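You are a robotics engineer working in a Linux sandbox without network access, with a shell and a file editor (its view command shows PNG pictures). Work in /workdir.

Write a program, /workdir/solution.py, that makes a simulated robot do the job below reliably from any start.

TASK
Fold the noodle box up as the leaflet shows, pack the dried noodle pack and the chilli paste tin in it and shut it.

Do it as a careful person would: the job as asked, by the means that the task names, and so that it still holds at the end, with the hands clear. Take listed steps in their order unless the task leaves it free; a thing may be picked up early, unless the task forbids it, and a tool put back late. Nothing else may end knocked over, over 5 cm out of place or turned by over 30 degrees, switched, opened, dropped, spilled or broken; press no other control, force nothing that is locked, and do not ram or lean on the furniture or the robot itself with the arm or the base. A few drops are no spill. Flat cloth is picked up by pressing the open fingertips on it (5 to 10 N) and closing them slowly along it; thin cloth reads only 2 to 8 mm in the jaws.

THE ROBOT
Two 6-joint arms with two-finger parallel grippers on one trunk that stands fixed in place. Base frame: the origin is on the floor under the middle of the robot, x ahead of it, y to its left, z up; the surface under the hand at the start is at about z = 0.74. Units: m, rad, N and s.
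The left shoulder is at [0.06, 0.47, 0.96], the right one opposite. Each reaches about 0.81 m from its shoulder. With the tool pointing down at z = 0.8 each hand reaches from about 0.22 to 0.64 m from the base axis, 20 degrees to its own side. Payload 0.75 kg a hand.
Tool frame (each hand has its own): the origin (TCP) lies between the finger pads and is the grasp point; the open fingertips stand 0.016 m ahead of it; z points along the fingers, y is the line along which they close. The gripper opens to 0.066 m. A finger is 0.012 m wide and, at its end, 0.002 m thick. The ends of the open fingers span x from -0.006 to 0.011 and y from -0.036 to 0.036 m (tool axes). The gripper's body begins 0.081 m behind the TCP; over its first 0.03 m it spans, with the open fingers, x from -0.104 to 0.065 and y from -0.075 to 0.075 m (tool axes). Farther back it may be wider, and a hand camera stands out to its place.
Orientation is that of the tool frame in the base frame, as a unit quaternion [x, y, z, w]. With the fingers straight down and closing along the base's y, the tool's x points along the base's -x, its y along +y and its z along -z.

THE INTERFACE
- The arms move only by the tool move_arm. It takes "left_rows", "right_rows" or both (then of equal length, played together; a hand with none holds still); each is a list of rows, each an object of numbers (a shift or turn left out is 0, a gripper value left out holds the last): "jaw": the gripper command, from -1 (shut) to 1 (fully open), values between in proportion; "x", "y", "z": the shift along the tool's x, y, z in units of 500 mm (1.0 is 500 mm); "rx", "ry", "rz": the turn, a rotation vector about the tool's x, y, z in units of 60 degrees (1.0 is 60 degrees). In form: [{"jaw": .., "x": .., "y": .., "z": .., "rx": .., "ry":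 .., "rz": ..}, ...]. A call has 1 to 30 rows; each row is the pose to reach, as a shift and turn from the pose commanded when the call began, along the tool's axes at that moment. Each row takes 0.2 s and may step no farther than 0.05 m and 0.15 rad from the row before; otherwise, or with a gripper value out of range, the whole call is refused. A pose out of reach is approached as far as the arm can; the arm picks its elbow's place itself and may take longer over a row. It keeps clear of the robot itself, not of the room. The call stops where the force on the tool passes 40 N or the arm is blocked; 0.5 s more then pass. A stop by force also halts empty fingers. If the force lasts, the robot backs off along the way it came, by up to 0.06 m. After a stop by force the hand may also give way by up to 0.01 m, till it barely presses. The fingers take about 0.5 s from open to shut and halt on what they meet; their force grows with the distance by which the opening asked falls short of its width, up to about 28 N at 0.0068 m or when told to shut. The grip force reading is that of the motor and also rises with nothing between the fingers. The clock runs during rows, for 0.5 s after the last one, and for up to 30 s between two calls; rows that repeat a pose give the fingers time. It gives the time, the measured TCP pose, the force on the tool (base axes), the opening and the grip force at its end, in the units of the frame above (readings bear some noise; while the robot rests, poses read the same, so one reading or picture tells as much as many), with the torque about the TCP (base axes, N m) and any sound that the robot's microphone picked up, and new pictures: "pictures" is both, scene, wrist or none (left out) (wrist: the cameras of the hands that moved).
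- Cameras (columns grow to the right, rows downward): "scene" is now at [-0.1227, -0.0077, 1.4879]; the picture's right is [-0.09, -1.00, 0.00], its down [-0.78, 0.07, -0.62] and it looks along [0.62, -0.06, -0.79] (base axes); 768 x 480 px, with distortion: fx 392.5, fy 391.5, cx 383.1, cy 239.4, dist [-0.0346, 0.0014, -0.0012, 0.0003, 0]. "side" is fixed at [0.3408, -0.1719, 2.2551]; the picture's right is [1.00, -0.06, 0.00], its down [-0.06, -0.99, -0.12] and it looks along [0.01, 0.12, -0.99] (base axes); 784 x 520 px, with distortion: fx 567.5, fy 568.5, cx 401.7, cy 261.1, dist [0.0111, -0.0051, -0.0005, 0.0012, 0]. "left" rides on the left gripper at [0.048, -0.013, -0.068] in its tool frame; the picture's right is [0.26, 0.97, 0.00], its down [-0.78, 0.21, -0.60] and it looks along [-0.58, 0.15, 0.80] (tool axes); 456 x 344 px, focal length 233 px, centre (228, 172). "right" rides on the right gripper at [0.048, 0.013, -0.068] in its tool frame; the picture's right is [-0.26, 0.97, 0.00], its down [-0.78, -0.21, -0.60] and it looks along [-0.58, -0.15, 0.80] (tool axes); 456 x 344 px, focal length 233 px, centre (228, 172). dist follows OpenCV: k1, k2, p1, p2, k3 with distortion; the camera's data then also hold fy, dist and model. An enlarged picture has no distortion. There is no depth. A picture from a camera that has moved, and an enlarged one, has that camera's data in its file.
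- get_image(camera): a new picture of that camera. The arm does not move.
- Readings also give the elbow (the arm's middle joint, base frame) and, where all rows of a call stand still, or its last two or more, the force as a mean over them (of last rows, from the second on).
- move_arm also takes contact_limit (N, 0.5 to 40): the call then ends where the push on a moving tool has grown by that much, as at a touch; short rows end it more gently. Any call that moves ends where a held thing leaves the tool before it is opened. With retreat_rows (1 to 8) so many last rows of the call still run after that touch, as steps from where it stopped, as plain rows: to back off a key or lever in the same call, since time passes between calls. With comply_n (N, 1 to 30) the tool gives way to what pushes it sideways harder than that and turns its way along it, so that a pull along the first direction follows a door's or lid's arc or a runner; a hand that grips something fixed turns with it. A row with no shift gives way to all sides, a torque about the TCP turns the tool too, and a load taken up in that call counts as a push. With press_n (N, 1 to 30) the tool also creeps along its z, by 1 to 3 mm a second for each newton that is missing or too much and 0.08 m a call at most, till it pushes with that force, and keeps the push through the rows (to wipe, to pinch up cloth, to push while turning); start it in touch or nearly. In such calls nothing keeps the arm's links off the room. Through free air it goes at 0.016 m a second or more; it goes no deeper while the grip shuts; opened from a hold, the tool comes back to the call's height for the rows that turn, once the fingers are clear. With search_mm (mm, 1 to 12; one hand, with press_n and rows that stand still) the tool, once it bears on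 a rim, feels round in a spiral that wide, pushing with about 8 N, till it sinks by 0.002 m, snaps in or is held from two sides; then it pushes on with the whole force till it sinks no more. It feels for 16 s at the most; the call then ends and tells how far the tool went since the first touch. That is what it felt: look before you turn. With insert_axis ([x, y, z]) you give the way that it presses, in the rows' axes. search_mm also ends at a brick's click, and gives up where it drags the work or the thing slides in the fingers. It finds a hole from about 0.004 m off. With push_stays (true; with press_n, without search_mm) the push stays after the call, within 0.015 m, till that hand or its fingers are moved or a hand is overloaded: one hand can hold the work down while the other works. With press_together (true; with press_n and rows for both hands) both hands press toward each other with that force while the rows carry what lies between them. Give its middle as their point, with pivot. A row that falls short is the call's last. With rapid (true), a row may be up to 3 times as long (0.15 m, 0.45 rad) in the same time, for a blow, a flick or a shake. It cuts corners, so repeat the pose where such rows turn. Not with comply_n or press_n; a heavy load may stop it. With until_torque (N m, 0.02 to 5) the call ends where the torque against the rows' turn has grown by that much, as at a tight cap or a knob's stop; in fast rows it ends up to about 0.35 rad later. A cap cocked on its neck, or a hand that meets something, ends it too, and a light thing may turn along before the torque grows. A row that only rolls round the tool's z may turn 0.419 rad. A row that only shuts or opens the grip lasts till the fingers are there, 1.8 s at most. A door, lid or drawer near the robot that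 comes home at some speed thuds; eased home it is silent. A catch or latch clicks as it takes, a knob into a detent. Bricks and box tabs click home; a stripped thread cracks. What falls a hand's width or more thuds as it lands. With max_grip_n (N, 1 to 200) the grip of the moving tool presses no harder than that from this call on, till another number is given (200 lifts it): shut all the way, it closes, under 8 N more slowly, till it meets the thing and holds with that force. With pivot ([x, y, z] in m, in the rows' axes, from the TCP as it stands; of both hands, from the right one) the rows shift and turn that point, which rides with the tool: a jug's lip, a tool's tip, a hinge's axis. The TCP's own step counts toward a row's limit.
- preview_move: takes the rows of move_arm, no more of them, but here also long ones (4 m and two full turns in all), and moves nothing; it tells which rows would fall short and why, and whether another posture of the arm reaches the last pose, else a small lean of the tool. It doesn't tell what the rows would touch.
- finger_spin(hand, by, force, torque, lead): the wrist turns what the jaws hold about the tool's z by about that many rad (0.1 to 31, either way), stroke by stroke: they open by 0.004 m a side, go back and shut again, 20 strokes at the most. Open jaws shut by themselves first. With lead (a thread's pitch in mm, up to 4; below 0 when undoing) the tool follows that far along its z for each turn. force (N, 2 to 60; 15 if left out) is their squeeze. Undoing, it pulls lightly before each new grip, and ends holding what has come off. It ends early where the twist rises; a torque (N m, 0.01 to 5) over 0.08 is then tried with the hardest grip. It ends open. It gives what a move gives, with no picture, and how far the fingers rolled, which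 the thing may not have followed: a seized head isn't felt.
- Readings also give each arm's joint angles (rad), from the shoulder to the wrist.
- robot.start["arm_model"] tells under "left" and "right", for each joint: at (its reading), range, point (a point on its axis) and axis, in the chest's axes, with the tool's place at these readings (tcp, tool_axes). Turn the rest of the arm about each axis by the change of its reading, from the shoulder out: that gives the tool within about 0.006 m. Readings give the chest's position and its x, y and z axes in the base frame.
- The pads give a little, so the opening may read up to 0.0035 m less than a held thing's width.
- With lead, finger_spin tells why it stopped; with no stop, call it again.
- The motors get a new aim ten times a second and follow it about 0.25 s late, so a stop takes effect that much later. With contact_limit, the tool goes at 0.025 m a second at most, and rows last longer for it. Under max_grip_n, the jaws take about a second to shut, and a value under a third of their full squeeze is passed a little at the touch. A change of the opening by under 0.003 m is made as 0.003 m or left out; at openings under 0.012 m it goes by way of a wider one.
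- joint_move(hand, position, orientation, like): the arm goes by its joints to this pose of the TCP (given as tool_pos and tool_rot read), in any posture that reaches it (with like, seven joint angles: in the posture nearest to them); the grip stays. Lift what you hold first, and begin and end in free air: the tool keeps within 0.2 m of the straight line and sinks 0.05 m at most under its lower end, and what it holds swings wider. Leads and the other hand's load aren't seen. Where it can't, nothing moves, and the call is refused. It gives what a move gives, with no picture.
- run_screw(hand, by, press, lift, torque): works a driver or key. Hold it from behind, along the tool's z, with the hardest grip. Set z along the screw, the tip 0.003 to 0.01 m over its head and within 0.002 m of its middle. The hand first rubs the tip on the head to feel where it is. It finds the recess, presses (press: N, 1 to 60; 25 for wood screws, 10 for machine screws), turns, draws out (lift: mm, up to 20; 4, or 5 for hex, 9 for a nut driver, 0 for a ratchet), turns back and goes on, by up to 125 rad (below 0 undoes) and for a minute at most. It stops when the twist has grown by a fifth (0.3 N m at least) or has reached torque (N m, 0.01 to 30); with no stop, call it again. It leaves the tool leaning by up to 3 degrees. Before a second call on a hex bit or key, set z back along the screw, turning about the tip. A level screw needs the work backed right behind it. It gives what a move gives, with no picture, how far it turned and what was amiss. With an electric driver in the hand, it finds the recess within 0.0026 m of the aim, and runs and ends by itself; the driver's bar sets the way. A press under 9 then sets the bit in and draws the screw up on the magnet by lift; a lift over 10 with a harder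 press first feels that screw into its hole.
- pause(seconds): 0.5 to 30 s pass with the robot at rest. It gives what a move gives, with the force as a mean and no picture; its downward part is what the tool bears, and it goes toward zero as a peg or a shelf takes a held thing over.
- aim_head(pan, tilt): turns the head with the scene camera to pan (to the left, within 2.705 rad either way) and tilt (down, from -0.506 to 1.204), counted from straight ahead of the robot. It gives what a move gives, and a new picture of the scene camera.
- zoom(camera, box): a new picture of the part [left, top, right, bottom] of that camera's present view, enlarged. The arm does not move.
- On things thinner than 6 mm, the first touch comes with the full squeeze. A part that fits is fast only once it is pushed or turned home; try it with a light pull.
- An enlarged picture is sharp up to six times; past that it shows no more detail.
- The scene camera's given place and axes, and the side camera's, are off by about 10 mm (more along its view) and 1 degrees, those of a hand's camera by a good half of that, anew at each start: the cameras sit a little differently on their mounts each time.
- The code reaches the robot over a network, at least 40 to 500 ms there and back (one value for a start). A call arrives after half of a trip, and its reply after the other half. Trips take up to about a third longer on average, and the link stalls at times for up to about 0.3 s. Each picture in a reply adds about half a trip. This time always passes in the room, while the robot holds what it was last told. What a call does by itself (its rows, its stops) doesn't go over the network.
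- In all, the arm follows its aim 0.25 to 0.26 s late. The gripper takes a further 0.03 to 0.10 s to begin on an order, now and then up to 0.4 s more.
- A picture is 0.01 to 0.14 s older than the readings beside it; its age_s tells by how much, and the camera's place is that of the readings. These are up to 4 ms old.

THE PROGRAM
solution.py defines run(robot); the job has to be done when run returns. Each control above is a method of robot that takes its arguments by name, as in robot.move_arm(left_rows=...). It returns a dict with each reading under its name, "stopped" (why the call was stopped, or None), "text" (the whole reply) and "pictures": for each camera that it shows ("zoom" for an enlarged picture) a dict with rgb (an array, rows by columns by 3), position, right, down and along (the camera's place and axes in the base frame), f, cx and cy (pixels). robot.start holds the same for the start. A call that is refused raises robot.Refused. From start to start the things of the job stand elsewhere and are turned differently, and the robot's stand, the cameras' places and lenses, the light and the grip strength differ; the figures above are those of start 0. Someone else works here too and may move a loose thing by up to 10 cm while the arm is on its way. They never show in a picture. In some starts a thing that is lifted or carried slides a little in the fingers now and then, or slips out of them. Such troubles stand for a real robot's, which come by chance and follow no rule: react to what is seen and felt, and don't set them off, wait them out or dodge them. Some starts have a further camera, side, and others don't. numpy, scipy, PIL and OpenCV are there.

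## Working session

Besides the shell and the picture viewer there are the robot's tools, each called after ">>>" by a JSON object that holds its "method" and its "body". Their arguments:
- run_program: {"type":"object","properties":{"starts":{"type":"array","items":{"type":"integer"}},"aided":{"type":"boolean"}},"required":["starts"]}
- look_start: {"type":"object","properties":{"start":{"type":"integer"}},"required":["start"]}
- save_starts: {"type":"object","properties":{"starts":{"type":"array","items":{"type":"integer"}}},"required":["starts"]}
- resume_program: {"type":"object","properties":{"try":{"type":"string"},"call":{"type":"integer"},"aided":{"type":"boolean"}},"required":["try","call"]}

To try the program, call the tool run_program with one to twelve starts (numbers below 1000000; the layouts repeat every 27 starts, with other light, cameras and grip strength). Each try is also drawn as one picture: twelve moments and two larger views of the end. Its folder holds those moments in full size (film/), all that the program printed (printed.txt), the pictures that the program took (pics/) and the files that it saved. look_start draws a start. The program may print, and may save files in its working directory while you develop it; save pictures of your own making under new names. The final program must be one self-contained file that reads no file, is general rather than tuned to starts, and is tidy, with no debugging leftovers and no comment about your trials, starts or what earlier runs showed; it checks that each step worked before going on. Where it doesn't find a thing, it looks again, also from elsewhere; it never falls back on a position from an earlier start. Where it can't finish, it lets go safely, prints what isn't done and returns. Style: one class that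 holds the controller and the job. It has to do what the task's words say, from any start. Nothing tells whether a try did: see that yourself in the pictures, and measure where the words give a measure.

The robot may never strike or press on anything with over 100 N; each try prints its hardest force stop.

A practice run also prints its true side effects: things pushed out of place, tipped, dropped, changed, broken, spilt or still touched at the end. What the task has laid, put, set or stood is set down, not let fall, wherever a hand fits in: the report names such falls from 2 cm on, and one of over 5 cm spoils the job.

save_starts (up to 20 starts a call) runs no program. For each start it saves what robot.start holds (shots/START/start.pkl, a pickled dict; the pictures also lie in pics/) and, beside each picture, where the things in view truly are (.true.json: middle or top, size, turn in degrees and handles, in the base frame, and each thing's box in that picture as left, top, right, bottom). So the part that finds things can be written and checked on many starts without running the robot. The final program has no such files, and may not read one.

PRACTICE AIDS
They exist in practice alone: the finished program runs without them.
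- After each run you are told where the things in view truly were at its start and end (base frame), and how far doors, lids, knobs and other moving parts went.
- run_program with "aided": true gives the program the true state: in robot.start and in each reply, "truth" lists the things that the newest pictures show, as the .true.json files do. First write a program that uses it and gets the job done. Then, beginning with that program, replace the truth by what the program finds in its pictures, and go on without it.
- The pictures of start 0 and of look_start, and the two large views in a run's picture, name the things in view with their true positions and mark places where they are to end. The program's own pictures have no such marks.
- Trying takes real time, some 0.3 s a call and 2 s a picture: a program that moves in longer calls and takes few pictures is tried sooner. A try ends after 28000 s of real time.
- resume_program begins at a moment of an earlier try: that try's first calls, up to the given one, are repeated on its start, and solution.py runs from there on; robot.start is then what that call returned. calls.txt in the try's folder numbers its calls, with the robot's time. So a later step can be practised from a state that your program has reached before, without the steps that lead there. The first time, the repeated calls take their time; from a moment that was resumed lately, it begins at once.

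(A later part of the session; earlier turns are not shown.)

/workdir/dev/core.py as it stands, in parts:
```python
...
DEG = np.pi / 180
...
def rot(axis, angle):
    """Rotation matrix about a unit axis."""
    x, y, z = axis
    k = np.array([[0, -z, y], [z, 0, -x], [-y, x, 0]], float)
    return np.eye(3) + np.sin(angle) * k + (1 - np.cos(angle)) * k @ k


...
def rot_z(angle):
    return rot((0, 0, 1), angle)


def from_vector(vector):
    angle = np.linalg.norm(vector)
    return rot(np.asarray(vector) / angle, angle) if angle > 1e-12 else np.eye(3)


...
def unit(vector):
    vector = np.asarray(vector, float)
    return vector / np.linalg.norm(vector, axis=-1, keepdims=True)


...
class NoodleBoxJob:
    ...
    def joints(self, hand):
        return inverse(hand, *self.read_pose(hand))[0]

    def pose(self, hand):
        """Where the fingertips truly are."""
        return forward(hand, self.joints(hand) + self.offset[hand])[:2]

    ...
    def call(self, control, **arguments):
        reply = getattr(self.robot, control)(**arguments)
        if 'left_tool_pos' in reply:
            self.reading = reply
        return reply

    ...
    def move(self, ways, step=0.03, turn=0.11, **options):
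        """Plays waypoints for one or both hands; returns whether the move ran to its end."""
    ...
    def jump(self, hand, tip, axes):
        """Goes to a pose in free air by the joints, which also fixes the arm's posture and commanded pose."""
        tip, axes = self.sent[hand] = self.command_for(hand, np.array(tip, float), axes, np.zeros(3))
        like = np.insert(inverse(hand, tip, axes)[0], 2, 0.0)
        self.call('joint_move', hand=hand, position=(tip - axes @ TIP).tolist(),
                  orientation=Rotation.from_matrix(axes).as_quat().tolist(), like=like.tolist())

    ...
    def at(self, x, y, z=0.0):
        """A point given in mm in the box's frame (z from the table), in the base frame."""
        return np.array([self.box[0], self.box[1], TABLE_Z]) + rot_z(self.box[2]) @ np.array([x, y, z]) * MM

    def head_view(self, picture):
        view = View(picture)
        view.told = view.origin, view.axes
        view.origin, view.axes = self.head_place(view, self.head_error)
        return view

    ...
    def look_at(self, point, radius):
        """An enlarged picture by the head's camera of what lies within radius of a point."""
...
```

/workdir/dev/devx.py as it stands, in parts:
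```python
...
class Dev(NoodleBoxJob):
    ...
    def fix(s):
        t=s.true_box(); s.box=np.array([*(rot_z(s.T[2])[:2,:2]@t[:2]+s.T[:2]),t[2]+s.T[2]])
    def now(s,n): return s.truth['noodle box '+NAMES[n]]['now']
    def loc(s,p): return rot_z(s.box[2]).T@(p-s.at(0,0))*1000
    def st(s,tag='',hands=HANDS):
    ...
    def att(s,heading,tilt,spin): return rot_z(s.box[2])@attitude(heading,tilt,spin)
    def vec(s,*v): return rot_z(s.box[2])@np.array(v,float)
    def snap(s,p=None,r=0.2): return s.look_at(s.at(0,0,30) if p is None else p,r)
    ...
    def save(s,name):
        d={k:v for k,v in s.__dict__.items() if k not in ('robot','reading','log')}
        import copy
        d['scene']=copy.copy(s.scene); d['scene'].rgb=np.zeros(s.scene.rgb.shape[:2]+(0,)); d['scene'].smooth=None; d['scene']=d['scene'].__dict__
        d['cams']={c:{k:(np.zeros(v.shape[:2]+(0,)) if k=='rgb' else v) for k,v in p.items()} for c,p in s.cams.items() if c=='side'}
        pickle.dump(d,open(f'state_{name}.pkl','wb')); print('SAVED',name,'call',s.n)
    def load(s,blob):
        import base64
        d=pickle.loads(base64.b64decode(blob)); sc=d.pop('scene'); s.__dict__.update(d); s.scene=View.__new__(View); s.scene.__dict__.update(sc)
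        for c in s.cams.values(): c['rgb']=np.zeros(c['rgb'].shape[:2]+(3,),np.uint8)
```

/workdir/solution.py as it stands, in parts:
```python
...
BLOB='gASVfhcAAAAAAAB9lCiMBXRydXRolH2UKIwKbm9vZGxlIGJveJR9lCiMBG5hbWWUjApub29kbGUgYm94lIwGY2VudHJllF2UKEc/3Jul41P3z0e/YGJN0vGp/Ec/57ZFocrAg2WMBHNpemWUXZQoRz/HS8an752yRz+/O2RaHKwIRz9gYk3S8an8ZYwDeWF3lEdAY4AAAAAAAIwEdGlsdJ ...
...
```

```bash
cd /workdir && cat dev/devx.py && cat tools/mk.sh && cat tools/sheet.py && tail -60 solution.py | cut -c1-220
```

```text
import pickle
np.set_printoptions(precision=4,suppress=True,linewidth=170)
NAMES={'side-':'left side','side+':'right side','front ear-':'left front ear','front ear+':'right front ear','back ear-':'left back ear','back ear+':'right back ear','front':'front wall','top':'wall top','inner':'inner wall','back':'back wall','lid':'lid','tongue':'lid tongue'}
SHORT={'side-':'S-','side+':'S+','front ear-':'F-','front ear+':'F+','back ear-':'B-','back ear+':'B+','front':'FW','top':'WT','inner':'IW','back':'BW','lid':'LID','tongue':'TG'}
class Dev(NoodleBoxJob):
    def __init__(s,robot):
        s.truth={}; s.log=[]; s.n=0; s.T=np.zeros(3); s.cams=dict(robot.start.get('pictures') or {})
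        for t in robot.start.get('truth') or []: s.truth[t['name']]=t
        super().__init__(robot)
    def call(s,control,**a):
        r=super().call(control,**a); s.n+=1
        for t in r.get('truth') or []: s.truth[t['name']]=t
        for l in r.get('text','').split('\n'):
            if l and not l.startswith(('clock','left_','right_','chest','head pan','stops so','left joints allow','right joints allow')) and 'times; it has' not in l: print('   TXT',s.n,l[:160])
        return r
    def true_box(s):
        b=s.truth['noodle box']; c=np.array(b['centre'][:2]); yaw=b['yaw']*DEG
        t=s.truth
        if 'noodle box left side' in t and 'noodle box right side' in t:
            d=np.array(t['noodle box right side']['pivot'])-t['noodle box left side']['pivot']; y2=np.arctan2(d[1],d[0])
            if abs(wrap(y2-yaw))<0.8*DEG: yaw+=np.clip(wrap(y2-yaw),-.5*DEG,.5*DEG)
        return np.array([*c,yaw])
    def align(s):
        t=s.true_box(); a=wrap(s.box[2]-t[2]); s.T=np.array([*(s.box[:2]-rot_z(a)[:2,:2]@t[:2]),a]); print('box vs truth',(s.box-t)[:2]*1000,a/DEG)
    def fix(s):
        t=s.true_box(); s.box=np.array([*(rot_z(s.T[2])[:2,:2]@t[:2]+s.T[:2]),t[2]+s.T[2]])
    def now(s,n): return s.truth['noodle box '+NAMES[n]]['now']
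    def loc(s,p): return rot_z(s.box[2]).T@(p-s.at(0,0))*1000
    def st(s,tag='',hands=HANDS):
        o=f"[{s.n}] {tag}"
        for h in hands:
            p=s.pose(h)[0]; f=lambda v:' '.join(f'{x:.1f}' for x in v)
            o+=f" |{h[0]} {f(s.loc(p))} e {f(s.loc(p)-s.loc(s.aim[h][0]))} F {' '.join(f'{x:.0f}' for x in rot_z(s.box[2]).T@s.reading[h+'_contact_force'])}"
        if s.truth:
            b=s.truth['noodle box']; k=s.box; s.fix(); t=s.box; s.box=k; d=s.loc(np.array([*t[:2],TABLE_Z]))
            o+=f" |box {d[0]:.0f} {d[1]:.0f} {wrap(t[2]-k[2])/DEG:.1f}"+(f" tilt {b['tilt']}" if b['tilt'] else '')+' '+' '.join(f"{v}={s.now(k):.0f}" for k,v in SHORT.items() if 'noodle box '+NAMES[k] in s.truth and abs(s.now(k))>0.5)
        print(o)
    def att(s,heading,tilt,spin): return rot_z(s.box[2])@attitude(heading,tilt,spin)
    def vec(s,*v): return rot_z(s.box[2])@np.array(v,float)
    def snap(s,p=None,r=0.2): return s.look_at(s.at(0,0,30) if p is None else p,r)
    def side(s,X=None,w=0.2):
        p=View(s.cams['side']); X=s.at(0,0,30) if X is None else X; c=p.project(X); z=(X-p.origin)@p.axes[:,2]
        H,W=p.rgb.shape[:2]; w=min(max(w/z*p.focal[0],W/12),W/2); h=w*H/W; c=np.clip(c,[w,h],[W-w,H-h])
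        return s.call('zoom',camera='side',box=[int(c[0]-w),int(c[1]-h),int(c[0]+w),int(c[1]+h)])
    def save(s,name):
        d={k:v for k,v in s.__dict__.items() if k not in ('robot','reading','log')}
        import copy
        d['scene']=copy.copy(s.scene); d['scene'].rgb=np.zeros(s.scene.rgb.shape[:2]+(0,)); d['scene'].smooth=None; d['scene']=d['scene'].__dict__
        d['cams']={c:{k:(np.zeros(v.shape[:2]+(0,)) if k=='rgb' else v) for k,v in p.items()} for c,p in s.cams.items() if c=='side'}
        pickle.dump(d,open(f'state_{name}.pkl','wb')); print('SAVED',name,'call',s.n)
    def load(s,blob):
        import base64
        d=pickle.loads(base64.b64decode(blob)); sc=d.pop('scene'); s.__dict__.update(d); s.scene=View.__new__(View); s.scene.__dict__.update(sc)
        for c in s.cams.values(): c['rgb']=np.zeros(c['rgb'].shape[:2]+(3,),np.uint8)
#!/bin/bash
# mk.sh [state.pkl] < experiment
cd /workdir; cat dev/core.py dev/devx.py > solution.py
if [ -n "$1" ]; then echo "BLOB='$(base64 -w0 $1)'" >> solution.py; fi
cat - >> solution.py; python3 -m py_compile solution.py
import sys,glob,cv2,numpy as np,os
# sheet.py [run] [cols] [width] [first] [last] [pattern]
a=sys.argv[1:]
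run=sorted(glob.glob('/workdir/runs/*'))[-1] if not a or a[0]=='-' else glob.glob(f'/workdir/runs/{a[0]}*')[0]
cols=int(a[1]) if len(a)>1 else 3; W=int(a[2]) if len(a)>2 else 520
lo=int(a[3]) if len(a)>3 else 1; hi=int(a[4]) if len(a)>4 else 9999; pat=a[5] if len(a)>5 else ''
F=[f for f in sorted(glob.glob(run+'/pics/*.png')) if lo<=int(os.path.basename(f).split('_')[0])<=hi and pat in f]
I=[]
for f in F:
    im=cv2.imread(f); im=(255*(im/255.)**0.75).astype(np.uint8)
    H=W*5//8; k=min(W/im.shape[1],H/im.shape[0]); r=cv2.resize(im,None,fx=k,fy=k,interpolation=cv2.INTER_AREA)
    o=np.zeros((H,W,3),np.uint8); o[:r.shape[0],:r.shape[1]]=r[:H,:W]
    cv2.putText(o,os.path.basename(f)[:-4],(4,16),0,0.5,(0,255,255),1); I.append(o)
while len(I)%cols: I.append(I[0]*0)
cv2.imwrite('/workdir/tmp/sheet.jpg',np.vstack([np.hstack(I[i:i+cols]) for i in range(0,len(I),cols)]),[1,88]); print(run,len(F))
        return r
    def true_box(s):
        b=s.truth['noodle box']; c=np.array(b['centre'][:2]); yaw=b['yaw']*DEG
        t=s.truth
        if 'noodle box left side' in t and 'noodle box right side' in t:
            d=np.array(t['noodle box right side']['pivot'])-t['noodle box left side']['pivot']; y2=np.arctan2(d[1],d[0])
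            if abs(wrap(y2-yaw))<0.8*DEG: yaw+=np.clip(wrap(y2-yaw),-.5*DEG,.5*DEG)
        return np.array([*c,yaw])
    def align(s):
        t=s.true_box(); a=wrap(s.box[2]-t[2]); s.T=np.array([*(s.box[:2]-rot_z(a)[:2,:2]@t[:2]),a]); print('box vs truth',(s.box-t)[:2]*1000,a/DEG)
    def fix(s):
        t=s.true_box(); s.box=np.array([*(rot_z(s.T[2])[:2,:2]@t[:2]+s.T[:2]),t[2]+s.T[2]])
    def now(s,n): return s.truth['noodle box '+NAMES[n]]['now']
    def loc(s,p): return rot_z(s.box[2]).T@(p-s.at(0,0))*1000
    def st(s,tag='',hands=HANDS):
        o=f"[{s.n}] {tag}"
        for h in hands:
            p=s.pose(h)[0]; f=lambda v:' '.join(f'{x:.1f}' for x in v)
            o+=f" |{h[0]} {f(s.loc(p))} e {f(s.loc(p)-s.loc(s.aim[h][0]))} F {' '.join(f'{x:.0f}' for x in rot_z(s.box[2]).T@s.reading[h+'_contact_force'])}"
        if s.truth:
            b=s.truth['noodle box']; k=s.box; s.fix(); t=s.box; s.box=k; d=s.loc(np.array([*t[:2],TABLE_Z]))
            o+=f" |box {d[0]:.0f} {d[1]:.0f} {wrap(t[2]-k[2])/DEG:.1f}"+(f" tilt {b['tilt']}" if b['tilt'] else '')+' '+' '.join(f"{v}={s.now(k):.0f}" for k,v in SHORT.items() if 'noodle box '+NAMES[k] in s.truth and abs
        print(o)
    def att(s,heading,tilt,spin): return rot_z(s.box[2])@attitude(heading,tilt,spin)
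    def vec(s,*v): return rot_z(s.box[2])@np.array(v,float)
    def snap(s,p=None,r=0.2): return s.look_at(s.at(0,0,30) if p is None else p,r)
    def side(s,X=None,w=0.2):
        p=View(s.cams['side']); X=s.at(0,0,30) if X is None else X; c=p.project(X); z=(X-p.origin)@p.axes[:,2]
        H,W=p.rgb.shape[:2]; w=min(max(w/z*p.focal[0],W/12),W/2); h=w*H/W; c=np.clip(c,[w,h],[W-w,H-h])
        return s.call('zoom',camera='side',box=[int(c[0]-w),int(c[1]-h),int(c[0]+w),int(c[1]+h)])
    def save(s,name):
        d={k:v for k,v in s.__dict__.items() if k not in ('robot','reading','log')}
        import copy
        d['scene']=copy.copy(s.scene); d['scene'].rgb=np.zeros(s.scene.rgb.shape[:2]+(0,)); d['scene'].smooth=None; d['scene']=d['scene'].__dict__
        d['cams']={c:{k:(np.zeros(v.shape[:2]+(0,)) if k=='rgb' else v) for k,v in p.items()} for c,p in s.cams.items() if c=='side'}
        pickle.dump(d,open(f'state_{name}.pkl','wb')); print('SAVED',name,'call',s.n)
    def load(s,blob):
        import base64
        d=pickle.loads(base64.b64decode(blob)); sc=d.pop('scene'); s.__dict__.update(d); s.scene=View.__new__(View); s.scene.__dict__.update(sc)
        for c in s.cams.values(): c['rgb']=np.zeros(c['rgb'].shape[:2]+(3,),np.uint8)
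BLOB='gASVfhcAAAAAAAB9lCiMBXRydXRolH2UKIwKbm9vZGxlIGJveJR9lCiMBG5hbWWUjApub29kbGUgYm94lIwGY2VudHJllF2UKEc/3Jul41P3z0e/YGJN0vGp/Ec/57ZFocrAg2WMBHNpemWUXZQoRz/HS8an752yRz+/O2RaHKwIRz9gYk3S8an8ZYwDeWF3lEdAY4AAAAAAAIwEdGlsdJ
def run(robot):
    s=Dev(robot); s.load(BLOB); s.fix()
    L=lambda *w,**k:s.move({'left':list(w)},**k)
    s.move({'right':[dict(at=s.pose('right')[0],push=[0,0,-14],rows=3)]}); s.st('hold')
    for face,tilt,f in (('pad',6,2),('pad',6,4),('pad',20,3),('pad',35,3),('shut',0,3),('shut',12,3),('shut',22,3),('x',0,3)):
        s.fix(); R=s.att(180,tilt,180 if face=='x' else 90)
        off=np.zeros(3)
        if face=='pad':
            off=R@[0,0.0165,0]; off*=np.sign(-off[2])
        lead={'pad':0,'shut':2.5,'x':7}[face]
        P=lambda x,z:s.at(x+lead,-20,z)-off
        L(dict(at=P(158,25),axes=R,jaw=0 if face=='pad' else -1,rows=4),dict(at=P(158,8)),dict(at=P(158,2.5),push=[0,0,-3],rows=3))
        q=s.loc(s.pose('left')[0]+off); z0=q[2]; print(face,tilt,f,'land',q)
        L(dict(at=P(152,z0),push=s.vec(-f,0,-1.5),rows=3),dict(rows=2)); q=s.loc(s.pose('left')[0]+off); s.st(f'  push {q[0]-lead:.1f} {q[2]:.1f}',[])
        for dz in (1,3,8):
            L(dict(at=P(152,z0+dz),push=s.vec(-f,0,0),rows=3)); q=s.loc(s.pose('left')[0]+off); s.st(f'  up {q[0]-lead:.1f} {q[2]:.1f}',[])
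        L(dict(at=P(165,25),push=[0,0,0])); s.st('  rel',[])
        if s.now('side+')>0.7:
            L(dict(at=s.at(140,-20,30),jaw=-1,rows=3),dict(at=s.at(140,-20,4),push=[0,0,-3],rows=4),dict(at=s.at(140,-20,30),push=[0,0,0])); s.st('  flat',[])
```

View /workdir/start0/pics/000_scene.png

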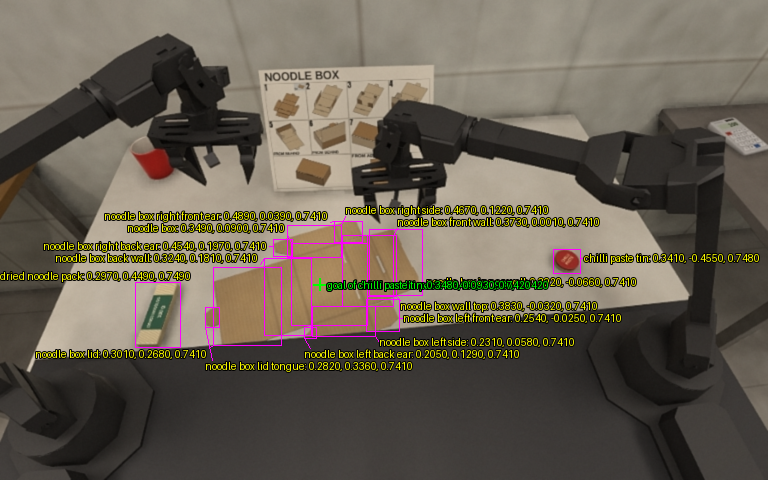

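```bash
cd /workdir && cat runs/011_start6/printed.txt | cut -c1-200 | sed -n 1,70p; python3 -c "
import json
d=json.load(open('shots/6/pics/000_scene.true.json'))
for t in (d if isinstance(d,list) else d.get('things',d)): print(t)
" | cut -c1-420
```

```text
[16] hold |l 162.3 -20.6 9.3 e 0.4 -2.7 -2.7 F -1 1 2 |r -20.7 32.4 5.0 e -0.4 -0.2 -0.2 F 2 8 20 |box 0 0 0.0 
pad 6 2 land [160.3939 -21.9461   1.6424]
[18]   push 151.3 1.9 |box 0 0 0.0 
[19]   up 150.6 2.6 |box 0 0 0.0 S+=1
[20]   up 150.7 2.5 |box 0 0 -0.1 S+=1
[21]   up 146.7 10.3 |box -1 -0 -0.1 S+=1
[22]   rel |box -1 -0 -0.2 S+=1
[23]   flat |box -1 -0 -0.2 
pad 6 4 land [160.6506 -21.467    1.8476]
[25]   push 149.8 1.8 |box -1 0 -0.2 
[26]   up 149.3 2.0 |box -1 0 -0.2 
[27]   up 148.3 2.5 |box -2 0 -0.5 
[28]   up 141.2 11.7 |box -3 1 -0.5 S+=1
[29]   rel |box -3 1 -0.5 S+=1
[30]   flat |box -3 1 -0.5 S+=1
pad 20 3 land [160.1724 -21.116    2.0873]
[32]   push 150.7 2.6 |box -1 -0 0.0 S+=1
[33]   up 150.3 2.9 |box -1 -0 -0.4 S+=1
[34]   up 149.9 4.0 |box -1 -0 -0.3 S+=2
[35]   up 144.7 14.0 |box -2 -1 -0.3 S+=1
[36]   rel |box -2 -1 -0.3 S+=1
[37]   flat |box -2 -1 -0.3 S+=1
pad 35 3 land [157.3073 -18.5503   2.577 ]
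[39]   push 151.9 2.7 |box 0 0 -0.2 S+=1
[40]   up 151.6 3.1 |box 0 0 -0.2 S+=1
[41]   up 145.5 8.4 |box 0 0 -0.2 S+=1
[42]   up 146.1 12.8 |box 0 0 -0.2 S+=1
[43]   rel |box 0 0 -0.2 S+=1
shut 0 3 land [164.7386 -22.9832   1.5637]
[45]   push 149.9 1.6 |box 0 0 -0.5 
[46]   up 149.8 2.0 |box 0 0 -0.6 S+=1
[47]   up 149.8 2.4 |box -1 -0 -0.6 S+=1
[48]   up 149.2 8.3 |box -1 -0 -0.6 S+=7
[49]   rel |box -1 -0 -0.6 
shut 12 3 land [163.9687 -20.1228   1.7238]
[51]   push 150.0 1.7 |box 0 0 0.1 
[52]   up 149.9 2.1 |box 0 0 0.1 
[53]   up 143.7 7.7 |box -1 0 -0.3 S+=1
[54]   up 142.4 13.2 |box -1 0 -0.3 S+=1
[55]   rel |box -1 0 -0.3 S+=1
[56]   flat |box -1 0 -0.3 
shut 22 3 land [160.912  -19.4946   1.9457]
[58]   push 150.8 2.2 |box 0 0 0.0 
[59]   up 150.5 2.5 |box 0 0 -0.1 
[60]   up 150.5 3.6 |box 0 0 -0.1 S+=1
[61]   up 145.3 12.7 |box 0 0 -0.1 S+=1
[62]   rel |box 0 0 -0.1 S+=1
[63]   flat |box 0 0 -0.1 S+=1
x 0 3 land [167.5422 -20.9972   1.4714]
[65]   push 154.5 1.6 |box 0 0 0.0 S+=1
[66]   up 149.3 2.8 |box 0 0 -0.1 S+=2
[67]   up 148.7 3.0 |box -1 -0 -0.3 S+=2
[68]   up 144.7 10.9 |box -1 -0 -0.3 S+=1
[69]   rel |box -1 -0 -0.3 S+=1
[70]   flat |box -1 -0 -0.3 
{'name': 'noodle box', 'centre': [0.42, -0.045, 0.741], 'size': [0.182, 0.122, 0.002], 'yaw': 170.0, 'tilt': 0, 'foot_top_z': [0.74, 0.742], 'box': [404, 283, 471, 357]}
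{'name': 'dried noodle pack', 'centre': [0.367, 0.402, 0.749], 'size': [0.145, 0.046, 0.019], 'yaw': 80.0, 'tilt': 0, 'foot_top_z': [0.74, 0.759], 'box': [228, 287, 288, 321]}
{'name': 'noodle box inside', 'top': [0.419, -0.047, 0.742], 'size': [0.156, 0.086], 'yaw': 170.0}
{'name': 'chilli paste tin', 'centre': [0.459, -0.44, 0.748], 'size': [0.054, 0.054, 0.017], 'yaw': -48.0, 'tilt': 0, 'foot_top_z': [0.74, 0.757], 'box': [592, 316, 619, 339]}
{'name': 'noodle box right front ear', 'centre': [0.314, 0.061, 0.741], 'handles': [[0.322, 0.08, 0.741]], 'moves': 'turns', 'axis': [0.99, -0.17, 0.0], 'pivot': [0.309, 0.034, 0.741], 'now': -0.0, 'shut_open': [90.0, 0.0], 'box': [375, 334, 405, 364]}
{'name': 'noodle box lid', 'centre': [0.389, -0.226, 0.741], 'moves': 'turns', 'axis': [-0.99, 0.17, 0.0], 'pivot': [0.399, -0.168, 0.741], 'now': 0.0, 'shut_open': [90.0, 0.0], 'box': [485, 303, 544, 385]}
{'name': 'noodle box front wall', 'centre': [0.435, 0.046, 0.741], 'moves': 'turns', 'axis': [0.99, -0.17, 0.0], 'pivot': [0.43, 0.016, 0.741], 'now': -0.0, 'shut_open': [90.0, 0.0], 'box': [380, 277, 425, 340]}
{'name': 'noodle box wall top', 'centre': [0.441, 0.081, 0.741], 'moves': 'turns', 'axis': [0.99, -0.17, 0.0], 'pivot': [0.44, 0.077, 0.741], 'now': -0.0, 'shut_open': [90.0, 0.0], 'box': [377, 277, 403, 332]}
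{'name': 'noodle box inner wall', 'centre': [0.447, 0.115, 0.741], 'handles': [[0.451, 0.138, 0.741]], 'moves': 'turns', 'axis': [0.99, -0.17, 0.0], 'pivot': [0.442, 0.085, 0.741], 'now': -0.0, 'shut_open': [90.0, 0.0], 'box': [354, 271, 400, 331]}
{'name': 'noodle box right side', 'centre': [0.299, -0.024, 0.741], 'moves': 'turns', 'axis': [0.17, 0.99, 0.0], 'pivot': [0.33, -0.029, 0.741], 'now': 0.0, 'shut_open': [90.0, 0.0], 'box': [397, 341, 457, 382]}
{'name': 'noodle box lid tongue', 'centre': [0.377, -0.296, 0.741], 'handles': [[0.376, -0.301, 0.741]], 'moves': 'turns', 'axis': [-0.99, 0.17, 0.0], 'pivot': [0.379, -0.284, 0.741], 'now': 0.0, 'shut_open': [90.0, 0.0], 'box': [542, 339, 555, 358]}
{'name': 'noodle box back wall', 'centre': [0.404, -0.137, 0.741], 'moves': 'turns', 'axis': [-0.99, 0.17, 0.0], 'pivot': [0.41, -0.105, 0.741], 'now': -0.0, 'shut_open': [90.0, 0.0], 'box': [457, 296, 497, 366]}
{'name': 'noodle box right back ear', 'centre': [0.28, -0.097, 0.741], 'handles': [[0.273, -0.108, 0.741]], 'moves': 'turns', 'axis': [-0.99, 0.17, 0.0], 'pivot': [0.287, -0.082, 0.741], 'now': 0.0, 'shut_open': [90.0, 0.0], 'box': [450, 359, 469, 386]}
{'name': 'noodle box left back ear', 'centre': [0.535, -0.14, 0.741], 'handles': [[0.534, -0.152, 0.741]], 'moves': 'turns', 'axis': [-0.99, 0.17, 0.0], 'pivot': [0.533, -0.123, 0.741], 'now': 0.0, 'shut_open': [90.0, 0.0], 'box': [471, 279, 488, 294]}
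{'name': 'noodle box left front ear', 'centre': [0.554, 0.02, 0.741], 'handles': [[0.546, 0.042, 0.741]], 'moves': 'turns', 'axis': [0.99, -0.17, 0.0], 'pivot': [0.55, -0.007, 0.741], 'now': -0.0, 'shut_open': [90.0, 0.0], 'box': [406, 263, 432, 283]}
{'name': 'noodle box left side', 'centre': [0.54, -0.065, 0.741], 'moves': 'turns', 'axis': [-0.17, -0.99, 0.0], 'pivot': [0.51, -0.06, 0.741], 'now': 0.0, 'shut_open': [90.0, 0.0], 'box': [427, 267, 475, 296]}
```

```bash
cd /workdir && tools/mk.sh runs/010_start6/state_hold.pkl <<'E'
def run(robot):
    s=Dev(robot); s.load(BLOB); s.fix()
    L=lambda *w,**k:s.move({'left':list(w)},**k)
    s.move({'right':[dict(at=s.pose('right')[0],push=[0,0,-14],rows=3)]}); s.st('hold')
    R=s.att(180,0,90)
    P=lambda x,z:s.at(x+2.5,-20,z)
    L(dict(at=P(158,25),axes=R,jaw=-1,rows=4),dict(at=P(158,8)),dict(at=P(158,2.5),push=[0,0,-3],rows=3))
    z0=s.loc(s.pose('left')[0])[2]
    L(dict(at=P(152,z0),push=s.vec(-3,0,-1.5),rows=3),dict(rows=2)); s.st('push',['left'])
    x0=s.loc(s.pose('left')[0])[0]-2.5
    for th in (3,8,15,25,35,45,55,65,75,85):
        c,n=np.cos(th*DEG),np.sin(th*DEG)
        L(dict(at=P(x0+62*(c-1),z0+62*n),push=s.vec(-2.5*c,0,-2.5*n),rows=3)); s.st(f'arc {th}',['left'])
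        if th in (25,65): s.snap()
    L(dict(at=P(150,60),push=[0,0,0],rows=5)); s.st('rel',['left'])
    s.call('pause',seconds=5); s.st('wait',[]); s.snap()
    for th in (90,100,110,120,135,150):
        c,n=np.cos(th*DEG),np.sin(th*DEG)
        way=[dict(at=P(91+52*np.cos(a*DEG)+4*np.sin(a*DEG),1+52*np.sin(a*DEG)-2*np.cos(a*DEG))) for a in np.linspace(30,th,8)]
        L(*way,dict(rows=2)); s.st(f'fold {th}',['left'])
        if th in (110,150): s.snap()
        L(*way[::-1]); s.st('  rel',[])
    s.call('pause',seconds=20); s.st('wait',[]); s.snap()
E
```

```text
(no output)
```

>>> {"method": "resume_program", "body": {"try": "010_start6", "call": 15, "aided": true}}

```text
start 6: the program ran to its end; ended at 119 s after 34 calls; force stops 0; side effects: noodle box is still touched; picture: runs/012_start6/film.png
truly, at the start (base frame, m): noodle box middle [0.42, -0.045, 0.741], turned 170.0 degrees; dried noodle pack middle [0.367, 0.402, 0.749], turned 80.0 degrees; noodle box inside top [0.419, -0.047, 0.742], turned 170.0 degrees; chilli paste tin middle [0.459, -0.44, 0.748], turned -48.0 degrees; noodle box right front ear middle [0.314, 0.061, 0.741], turned to -0.0 degrees (shut 90.0, open 0.0); noodle box lid middle [0.389, -0.226, 0.741], turned to 0.0 degrees (shut 90.0, open 0.0); noodle box front wall middle [0.435, 0.046, 0.741], turned to -0.0 degrees (shut 90.0, open 0.0); noodle box wall top middle [0.441, 0.081, 0.741], turned to -0.0 degrees (shut 90.0, open 0.0); noodle box inner wall middle [0.447, 0.115, 0.741], turned to -0.0 degrees (shut 90.0, open 0.0); noodle box right side middle [0.299, -0.024, 0.741], turned to 0.0 degrees (shut 90.0, open 0.0); noodle box lid tongue middle [0.377, -0.296, 0.741], turned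 to 0.0 degrees (shut 90.0, open 0.0); noodle box back wall middle [0.404, -0.137, 0.741], turned to -0.0 degrees (shut 90.0, open 0.0); noodle box right back ear middle [0.28, -0.097, 0.741], turned to 0.0 degrees (shut 90.0, open 0.0); noodle box left back ear middle [0.535, -0.14, 0.741], turned to 0.0 degrees (shut 90.0, open 0.0); noodle box left front ear middle [0.554, 0.02, 0.741], turned to -0.0 degrees (shut 90.0, open 0.0); noodle box left side middle [0.54, -0.065, 0.741], turned to 0.0 degrees (shut 90.0, open 0.0)
truly, at the end (base frame, m): noodle box middle [0.448, -0.001, 0.741], turned 156.0 degrees; dried noodle pack middle [0.367, 0.402, 0.749], turned 80.0 degrees; noodle box inside top [0.447, -0.004, 0.742], turned 156.0 degrees; chilli paste tin middle [0.459, -0.44, 0.748], turned -48.0 degrees; noodle box right side middle [0.337, 0.049, 0.741], turned to 0.8 degrees (shut 90.0, open 0.0); noodle box back wall middle [0.41, -0.086, 0.741], turned to 0.1 degrees (shut 90.0, open 0.0); noodle box right front ear middle [0.373, 0.128, 0.741], turned to -0.0 degrees (shut 90.0, open 0.0); noodle box right back ear middle [0.3, -0.016, 0.741], turned to 0.1 degrees (shut 90.0, open 0.0); noodle box left side middle [0.56, -0.052, 0.741], turned to 0.2 degrees (shut 90.0, open 0.0); noodle box left back ear middle [0.535, -0.123, 0.741], turned to 0.1 degrees (shut 90.0, open 0.0); noodle box front wall middle [0.487, 0.083, 0.741], turned to 0.0 degrees (shut 90.0, open 0.0); noodle box lid middle [0.372, -0.169, 0.741], turned to -0.1 degrees (shut 90.0, open 0.0); noodle box left front ear middle [0.595, 0.027, 0.741], turned to -0.0 degrees (shut 90.0, open 0.0); noodle box wall top middle [0.501, 0.115, 0.741], turned to -0.0 degrees (shut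 90.0, open 0.0); noodle box inner wall middle [0.515, 0.146, 0.741], turned to -0.0 degrees (shut 90.0, open 0.0); noodle box lid tongue middle [0.343, -0.233, 0.741], turned to 0.0 degrees (shut 90.0, open 0.0)
truly, parts that move: noodle box right front ear turns from 90 (shut) to 0 (open) degrees: -0 at the start, -0 to -0 on the way, -0 at the end; noodle box lid turns from 90 (shut) to 0 (open) degrees: 0 at the start, -0.1 to 0 on the way, -0.1 at the end; noodle box front wall turns from 90 (shut) to 0 (open) degrees: -0 at the start, -0 to 0.1 on the way, 0 at the end; noodle box wall top turns from 90 (shut) to 0 (open) degrees: -0 at the start, -0 to -0 on the way, -0 at the end; noodle box inner wall turns from 90 (shut) to 0 (open) degrees: -0 at the start, -0 to -0 on the way, -0 at the end; noodle box right side turns from 90 (shut) to 0 (open) degrees: 0 at the start, 0 to 4.5 on the way, 0.8 at the end; noodle box lid tongue turns from 90 (shut) to 0 (open) degrees: 0 at the start, 0 to 0 on the way, 0 at the end; noodle box back wall turns from 90 (shut) to 0 (open) degrees: -0 at the start, -0 to 0.1 on the way, 0.1 at the end
[16] hold |l 162.3 -20.6 9.3 e 0.4 -2.7 -2.7 F -1 1 2 |r -20.5 32.0 5.1 e -0.2 -0.6 -0.0 F 2 8 18 |box 0 0 0.0 
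[18] push |l 152.6 -22.6 1.6 e -1.9 -2.6 0.2 F 9 -4 4 |box 0 0 0.0 
[19] arc 3 |l 152.4 -22.7 2.2 e -0.2 -2.7 -2.5 F 1 2 -7 |box 0 0 -0.2 S+=1
[20] arc 8 |l 152.1 -22.7 6.1 e 0.1 -2.7 -4.0 F 4 0 -7 |box -1 -0 -0.2 S+=4
[21] arc 15 |l 143.4 -25.7 17.0 e -7.1 -5.7 -0.5 F -0 -0 -5 |box -1 -0 -0.2 S+=1
[22] arc 25 |l 142.4 -26.0 26.8 e -4.5 -6.0 -0.9 F -1 0 -5 |box -1 -0 -0.2 S+=1
[24] arc 35 |l 137.2 -26.7 36.2 e -4.3 -6.7 -0.9 F -1 -0 -4 |box -1 -0 -0.2 S+=1
[25] arc 45 |l 130.9 -26.4 43.7 e -3.6 -6.4 -1.6 F 3 -3 -2 |box -1 -0 -0.2 S+=1
[26] arc 55 |l 124.7 -24.5 50.1 e -1.5 -4.5 -2.2 F 7 -4 2 |box -1 -0 -0.2 S+=1
[27] arc 65 |l 116.5 -24.0 54.8 e -0.4 -4.0 -2.9 F 8 -4 2 |box -1 -0 -0.2 S+=1
[29] arc 75 |l 106.7 -23.0 57.6 e 0.0 -3.0 -3.7 F 8 -6 1 |box -1 -0 -0.2 S+=1
[30] arc 85 |l 97.2 -21.7 59.9 e 1.1 -1.7 -3.3 F 8 -5 1 |box -1 -0 -0.2 S+=1
[31] rel |l 152.9 -21.8 58.2 e 0.4 -1.8 -1.8 F -9 6 -4 |box -1 -0 -0.2 S+=1
[32] wait |box -1 -0 0.0 S+=1
[34] fold 90 |l 96.8 -19.9 55.0 e -0.7 0.1 2.0 F 10 -5 0 |box -1 -0 0.0 S+=1
[35]   rel |box -1 -0 0.0 S+=1
[36] fold 100 |l 89.5 -19.9 53.7 e 1.1 0.1 1.1 F 9 -5 2 |box -1 -0 0.0 S+=1
[37]   rel |box -1 -0 0.0 S+=1
[38] fold 110 |l 78.9 -20.5 50.1 e -0.6 -0.5 -0.4 F 10 -5 1 |box -1 -0 0.0 S+=1
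[40]   rel |box -1 -0 0.0 S+=1
[41] fold 120 |l 70.6 -20.9 47.5 e -0.3 -0.9 0.4 F 10 -5 2 |box -1 -0 0.0 S+=1
[42]   rel |box -1 -0 0.0 S+=1
[43] fold 135 |l 60.3 -20.3 38.5 e 0.8 -0.3 -0.7 F 10 -6 1 |box -1 -0 0.0 S+=1
[44]   rel |box -0 -1 0.0 S+=1
[45] fold 150 |l 51.1 -19.4 29.4 e 0.7 0.6 0.7 F 12 -6 2 |box -0 -1 0.0 S+=1
[47]   rel |box -0 -1 0.0 S+=1
[48] wait |box -0 -1 -0.1 S+=1
```

```bash
cd /workdir && tools/mk.sh runs/010_start6/state_hold.pkl <<'E'
def run(robot):
    s=Dev(robot); s.load(BLOB); s.fix()
    L=lambda *w,**k:s.move({'left':list(w)},**k)
    Rr=lambda *w,**k:s.move({'right':list(w)},**k)
    Rr(dict(at=s.at(-20,30,60),push=[0,0,0]),dict(at=s.at(60,150,100)))
    L(dict(at=s.at(150,-60,80)),dict(at=s.at(-10,-45,40),axes=s.att(170,30,170),jaw=-1),dict(at=s.at(-10,-45,8)),dict(at=s.at(-10,-45,4),push=[0,0,-10],rows=3)); s.st('hold')
    Rr(dict(at=s.at(165,100,60),axes=s.att(180,0,270)))
    s.save('hold2')
    for face,tilt,f,rows in (('shut',0,2,6),('shut',0,4,6),('shut',0,6,6),('shut',12,4,6),('shut',-10,4,6),('pad',5,1.5,6),('pad',5,3,6),('pad',5,6,6),('pad',30,3,6),('x',0,4,6),('x',20,4,6)):
        s.fix(); R=s.att(180,tilt,180 if face=='x' else 270)
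        R=from_vector(s.vec(1,0,0)*-0*DEG)@R
        off=np.zeros(3)
        if face=='pad':
            off=R@[0,0.033,0]; off*=np.sign(-off[2])
        lead={'pad':0,'shut':2.5,'x':7}[face]
        P=lambda x,z:s.at(x+lead,40,z)-off
        Rr(dict(at=P(160,25),axes=R,jaw=1 if face=='pad' else -1,rows=4),dict(at=P(160,8)),dict(at=P(160,2.5),push=[0,0,-2],rows=3))
        q=s.loc(s.pose('right')[0]+off); z0=q[2]; print(face,tilt,f,'land',q)
        Rr(dict(at=P(152,z0),push=s.vec(-f,0,-0.5),rows=3),dict(rows=2)); q=s.loc(s.pose('right')[0]+off); s.st(f'  push {q[0]-lead:.1f} {q[2]:.1f}',[])
        for dz in (4,8,14):
            Rr(dict(at=P(152,z0+dz),push=s.vec(-f,0,0),rows=3)); q=s.loc(s.pose('right')[0]+off); s.st(f'  up {q[0]-lead:.1f} {q[2]:.1f}',[])
        Rr(dict(at=P(165,25),push=[0,0,0])); s.st('  rel',[])
        if s.now('side+')>1.5:
            Rr(dict(at=s.at(140,40,70),jaw=-1,rows=3),dict(at=s.at(140,40,4),push=[0,0,-3],rows=4),dict(at=s.at(140,40,30),push=[0,0,0])); s.st('  flat',[])
    s.snap()
E
```

```text
(no output)
```

>>> {"method": "resume_program", "body": {"try": "010_start6", "call": 15, "aided": true}}

```text
start 6: the program ran to its end; ended at 135 s after 70 calls; force stops 3, the hardest at 45 N; side effects: none; picture: runs/013_start6/film.png
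truly, at the start (base frame, m): noodle box middle [0.42, -0.045, 0.741], turned 170.0 degrees; dried noodle pack middle [0.367, 0.402, 0.749], turned 80.0 degrees; noodle box inside top [0.419, -0.047, 0.742], turned 170.0 degrees; chilli paste tin middle [0.459, -0.44, 0.748], turned -48.0 degrees; noodle box right front ear middle [0.314, 0.061, 0.741], turned to -0.0 degrees (shut 90.0, open 0.0); noodle box lid middle [0.389, -0.226, 0.741], turned to 0.0 degrees (shut 90.0, open 0.0); noodle box front wall middle [0.435, 0.046, 0.741], turned to -0.0 degrees (shut 90.0, open 0.0); noodle box wall top middle [0.441, 0.081, 0.741], turned to -0.0 degrees (shut 90.0, open 0.0); noodle box inner wall middle [0.447, 0.115, 0.741], turned to -0.0 degrees (shut 90.0, open 0.0); noodle box right side middle [0.299, -0.024, 0.741], turned to 0.0 degrees (shut 90.0, open 0.0); noodle box lid tongue middle [0.377, -0.296, 0.741], turned to 0.0 degrees (shut 90.0, open 0.0); noodle box back wall middle [0.404, -0.137, 0.741], turned to -0.0 degrees (shut 90.0, open 0.0); noodle box right back ear middle [0.28, -0.097, 0.741], turned to 0.0 degrees (shut 90.0, open 0.0); noodle box left back ear middle [0.535, -0.14, 0.741], turned to 0.0 degrees (shut 90.0, open 0.0); noodle box left front ear middle [0.554, 0.02, 0.741], turned to -0.0 degrees (shut 90.0, open 0.0); noodle box left side middle [0.54, -0.065, 0.741], turned to 0.0 degrees (shut 90.0, open 0.0)
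truly, at the end (base frame, m): noodle box middle [0.469, -0.008, 0.741], turned 163.0 degrees; dried noodle pack middle [0.367, 0.402, 0.749], turned 80.0 degrees; noodle box inside top [0.468, -0.011, 0.742], turned 163.0 degrees; chilli paste tin middle [0.459, -0.44, 0.748], turned -48.0 degrees; noodle box front wall middle [0.495, 0.08, 0.741], turned to 0.0 degrees (shut 90.0, open 0.0); noodle box wall top middle [0.505, 0.114, 0.741], turned to -0.0 degrees (shut 90.0, open 0.0); noodle box right back ear middle [0.324, -0.043, 0.741], turned to 0.2 degrees (shut 90.0, open 0.0); noodle box right side middle [0.352, 0.026, 0.741], turned to 0.1 degrees (shut 90.0, open 0.0); noodle box inner wall middle [0.515, 0.147, 0.741], turned to 0.0 degrees (shut 90.0, open 0.0); noodle box right front ear middle [0.377, 0.109, 0.741], turned to 0.1 degrees (shut 90.0, open 0.0); noodle box left front ear middle [0.61, 0.04, 0.741], turned to 0.1 degrees (shut 90.0, open 0.0); noodle box left side middle [0.586, -0.043, 0.741], turned to 0.0 degrees (shut 90.0, open 0.0); noodle box back wall middle [0.442, -0.098, 0.741], turned to -0.0 degrees (shut 90.0, open 0.0); noodle box left back ear middle [0.571, -0.117, 0.741], turned to 0.1 degrees (shut 90.0, open 0.0); noodle box lid middle [0.417, -0.185, 0.741], turned to 0.0 degrees (shut 90.0, open 0.0); noodle box lid tongue middle [0.397, -0.253, 0.741], turned to 0.0 degrees (shut 90.0, open 0.0)
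truly, parts that move: noodle box right front ear turns from 90 (shut) to 0 (open) degrees: -0 at the start, -0 to 0.1 on the way, 0.1 at the end; noodle box lid turns from 90 (shut) to 0 (open) degrees: 0 at the start, 0 to 0 on the way, 0 at the end; noodle box front wall turns from 90 (shut) to 0 (open) degrees: -0 at the start, -0 to 0.1 on the way, 0 at the end; noodle box wall top turns from 90 (shut) to 0 (open) degrees: -0 at the start, -0 to -0 on the way, -0 at the end; noodle box inner wall turns from 90 (shut) to 0 (open) degrees: -0 at the start, -0 to -0 on the way, 0 at the end; noodle box right side turns from 90 (shut) to 0 (open) degrees: 0 at the start, 0 to 1.6 on the way, 0.1 at the end; noodle box lid tongue turns from 90 (shut) to 0 (open) degrees: 0 at the start, 0 to 0 on the way, 0 at the end; noodle box back wall turns from 90 (shut) to 0 (open) degrees: -0 at the start, -0 to -0 on the way, -0 at the end
nded pose is now the measured one
pad 5 6 land [180.0963  33.7706  -1.7293]
   TXT 62 right hand out of reach, approached as far as the arm can: row 1 (row 1: the arm would meet the other arm; short by 0.004 m and 0.0 rad)
[62]   push 160.5 0.0 |box 0 0 0.0 
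   TXT 63 right hand out of reach, approached as far as the arm can: row 1 (row 1: the arm would meet the other arm; short by 0.005 m and 0.0 rad)
[63]   up 154.1 1.0 |box 0 0 0.0 
   TXT 64 right hand out of reach, approached as far as the arm can: row 3 (row 3: the arm would meet the other arm; short by 0.004 m and 0.0 rad)
[64]   up 153.9 1.3 |box 0 0 0.0 
   TXT 65 right hand out of reach, approached as far as the arm can: row 2 (row 2: the arm would meet the other arm; short by 0.004 m and 0.0 rad)
[65]   up 153.6 1.5 |box 0 0 0.0 
[66]   rel |box 0 0 0.0 
   TXT 67 right hand out of reach, approached as far as the arm can: row 5 (row 5: the arm would meet the robot's body; short by 0.003 m and 0.087 rad)
pad 30 3 land [216.1018  26.5538  12.2444]
[68]   push 175.4 21.8 |box 0 0 0.0 
[69]   up 175.4 30.0 |box 0 0 0.0 
[70]   up 174.8 34.4 |box 0 0 0.0 
[71]   up 173.3 39.0 |box 0 0 0.0 
[72]   rel |box 0 0 0.0 
   TXT 73 right hand out of reach, approached as far as the arm can: row 5 (row 5: the arm would meet the other arm; short by 0.002 m and 0.122 rad)
x 0 4 land [194.121   28.1969  52.2839]
   TXT 74 right hand out of reach, approached as far as the arm can: row 1 (row 1: the arm would meet the other arm; short by 0.041 m and 0.035 rad)
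[74]   push 187.1 52.4 |box 0 0 0.0 
   TXT 75 right hand out of reach, approached as far as the arm can: row 3 (row 3: the arm would meet the other arm; short by 0.005 m and 0.0 rad)
[75]   up 187.2 52.4 |box 0 0 0.0 
[76]   up 186.9 52.9 |box 0 0 0.0 
   TXT 77 right hand out of reach, approached as far as the arm can: row 2 (row 2: the arm would meet the other arm; short by 0.005 m and 0.0 rad)
[77]   up 186.9 52.9 |box 0 0 0.0 
   TXT 78 right hand out of reach, approached as far as the arm can: row 3 (row 3: the arm would meet the robot's body; short by 0.027 m and 0.035 rad)
[78]   rel |box 0 0 0.0 
   TXT 79 right hand out of reach, approached as far as the arm can: row 1 (row 1: the arm would meet the robot's body; short by 0.016 m and 0.105 rad)
x 20 4 land [193.5221  69.8721   4.0958]
[80]   push 172.1 17.5 |box 0 0 0.0 
[81]   up 170.4 23.8 |box 0 0 0.0 
[82]   up 170.1 25.6 |box 0 0 0.0 
[83]   up 169.4 31.8 |box 0 0 0.0 
[84]   rel |box 0 0 0.0
```

```bash
cd /workdir && cut -c1-200 runs/013_start6/printed.txt | sed -n 1,22p; ls runs/013_start6/film
```

```text
[17] hold |l -10.0 -44.8 7.0 e -0.0 0.2 3.0 F 8 -4 16 |r 57.9 148.8 101.6 e -2.1 -1.2 1.6 F -1 -6 -4 |box 0 1 0.0 
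SAVED hold2 call 18
shut 0 2 land [162.6372  43.3786  -0.6182]
[20]   push 153.7 -1.2 |box 0 0 0.0 
[21]   up 148.9 -0.9 |box -1 0 0.7 
[22]   up 148.6 1.7 |box -2 0 0.7 S+=2
   TXT 23 right hand out of reach, approached as far as the arm can: row 3 (row 3: the arm would meet the other arm; short by 0.005 m and 0.0 rad)
[23]   up 132.2 7.3 |box -2 0 0.7 S+=1
[24]   rel |box -2 0 0.7 S+=1
shut 0 4 land [163.9437  44.2651  -1.2361]
[26]   push 156.6 -1.0 |box 0 0 0.0 S+=1
   TXT 27 right hand out of reach, approached as far as the arm can: row 1 (row 1: the arm would meet the other arm; short by 0.009 m and 0.017 rad)
[27]   up 151.0 -1.2 |box 0 0 0.3 S+=1
   TXT 28 right hand out of reach, approached as far as the arm can: row 2 (row 2: the arm would meet the other arm; short by 0.003 m and 0.0 rad)
[28]   up 151.0 -1.2 |box -1 -0 0.3 S+=1
   TXT 29 right hand out of reach, approached as far as the arm can: row 2 (row 2: the arm would meet the other arm; short by 0.005 m and 0.0 rad)
[29]   up 150.9 -1.2 |box -1 -0 0.3 S+=1
[30]   rel |box -1 -0 0.3 S+=1
   TXT 31 stopped in row 8 (right hand): the force on the tool passed its limit at 44 N (the readings are from after the stop); the commanded pose is now the measured one
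shut 0 6 land [172.0119  42.0888  -1.23  ]
   TXT 32 right hand out of reach, approached as far as the arm can: row 3 (row 3: the arm would meet the other arm; short by 0.018 m and 0.017 rad)
[32]   push 110.5 5.4 |box 0 0 -0.2 S+=1
00_26s.png
01_39s.png
02_45s.png
03_58s.png
04_70s.png
05_75s.png
06_87s.png
07_93s.png
08_104s.png
09_117s.png
10_124s.png
11_135s.png
```

View /workdir/runs/013_start6/film.png

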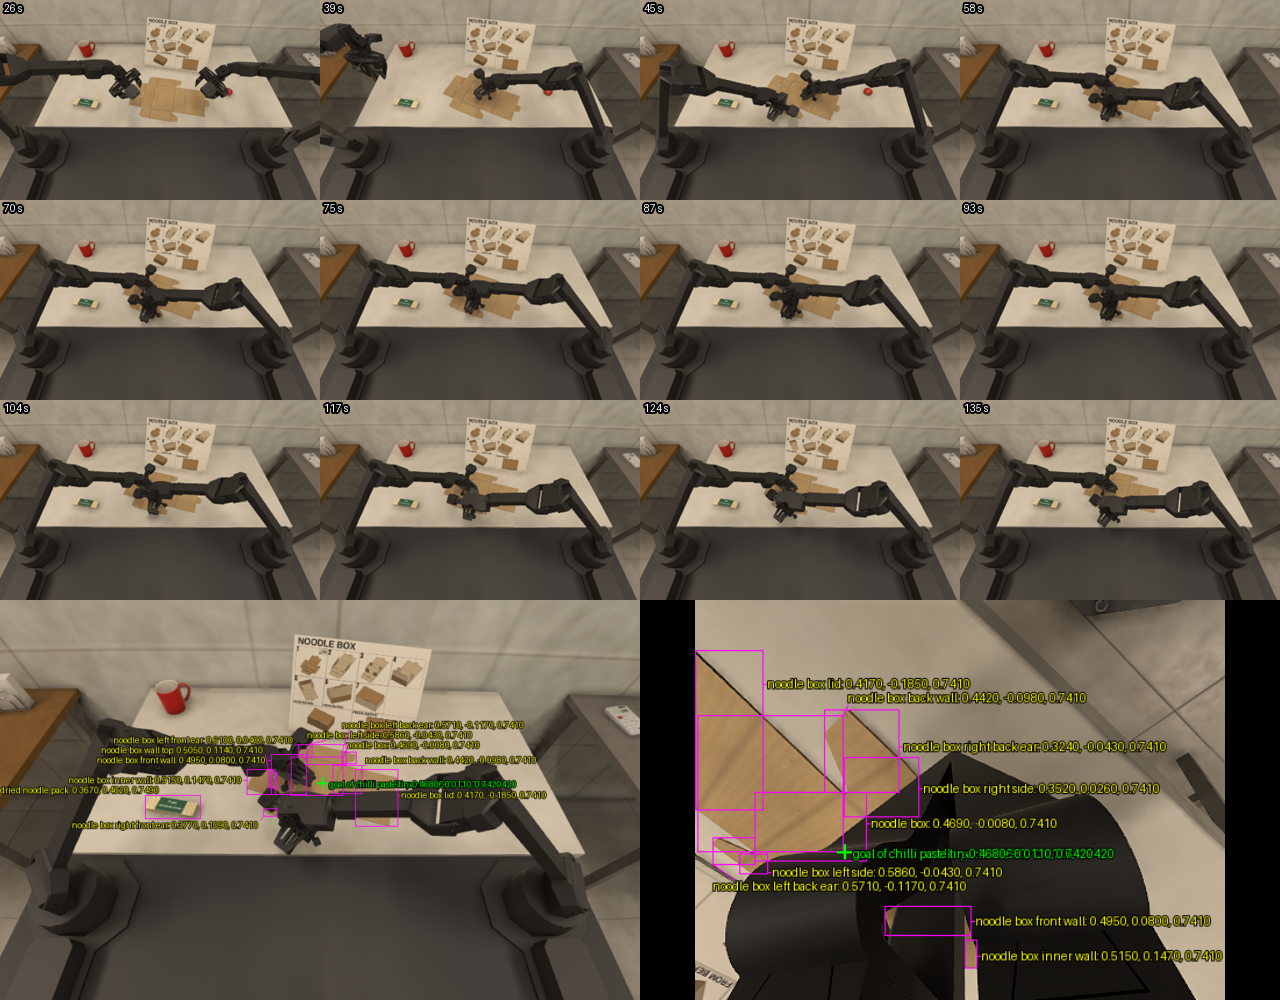

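```bash
cd /workdir && tools/mk.sh runs/008_start6/state_cal.pkl <<'E'
def run(robot):
    s=Dev(robot); s.load(BLOB); s.fix()
    P=np.array([0.45,0.0,0.92]); look=unit(P-s.scene.origin); info=[]
    for k,(spin,jaw) in enumerate(((0,1),(0,-1),(90,-1),(-90,1))):
        z=unit(np.cross(look,[0.25,0,1.0])); z*=np.sign(z[1]); z=rot(look,0.0)@z
        y0=look; x0=np.cross(y0,z); R=np.array([x0,y0,z]).T
        if R[2,0]>0: R=R@rot_z(np.pi)
        R=R@rot_z(spin*DEG)
        T=np.array([0.45,0.06,0.92])
        s.jump('right',T,R); s.move({'right':[dict(jaw=jaw,rows=4)]})
        v=s.look_at(T-z*0.11,0.17); info.append((v.rgb,v.origin,v.axes,v.focal,v.centre,s.joints('right')+s.offset['right'],jaw))
    v=s.head_view(s.call('get_image',camera='scene')['pictures']['scene']); info.append((v.rgb,v.origin,v.axes,v.focal,v.centre,s.joints('right')+s.offset['right'],jaw))
    pickle.dump(info,open('grip.pkl','wb'))
E
```

```text
(no output)
```

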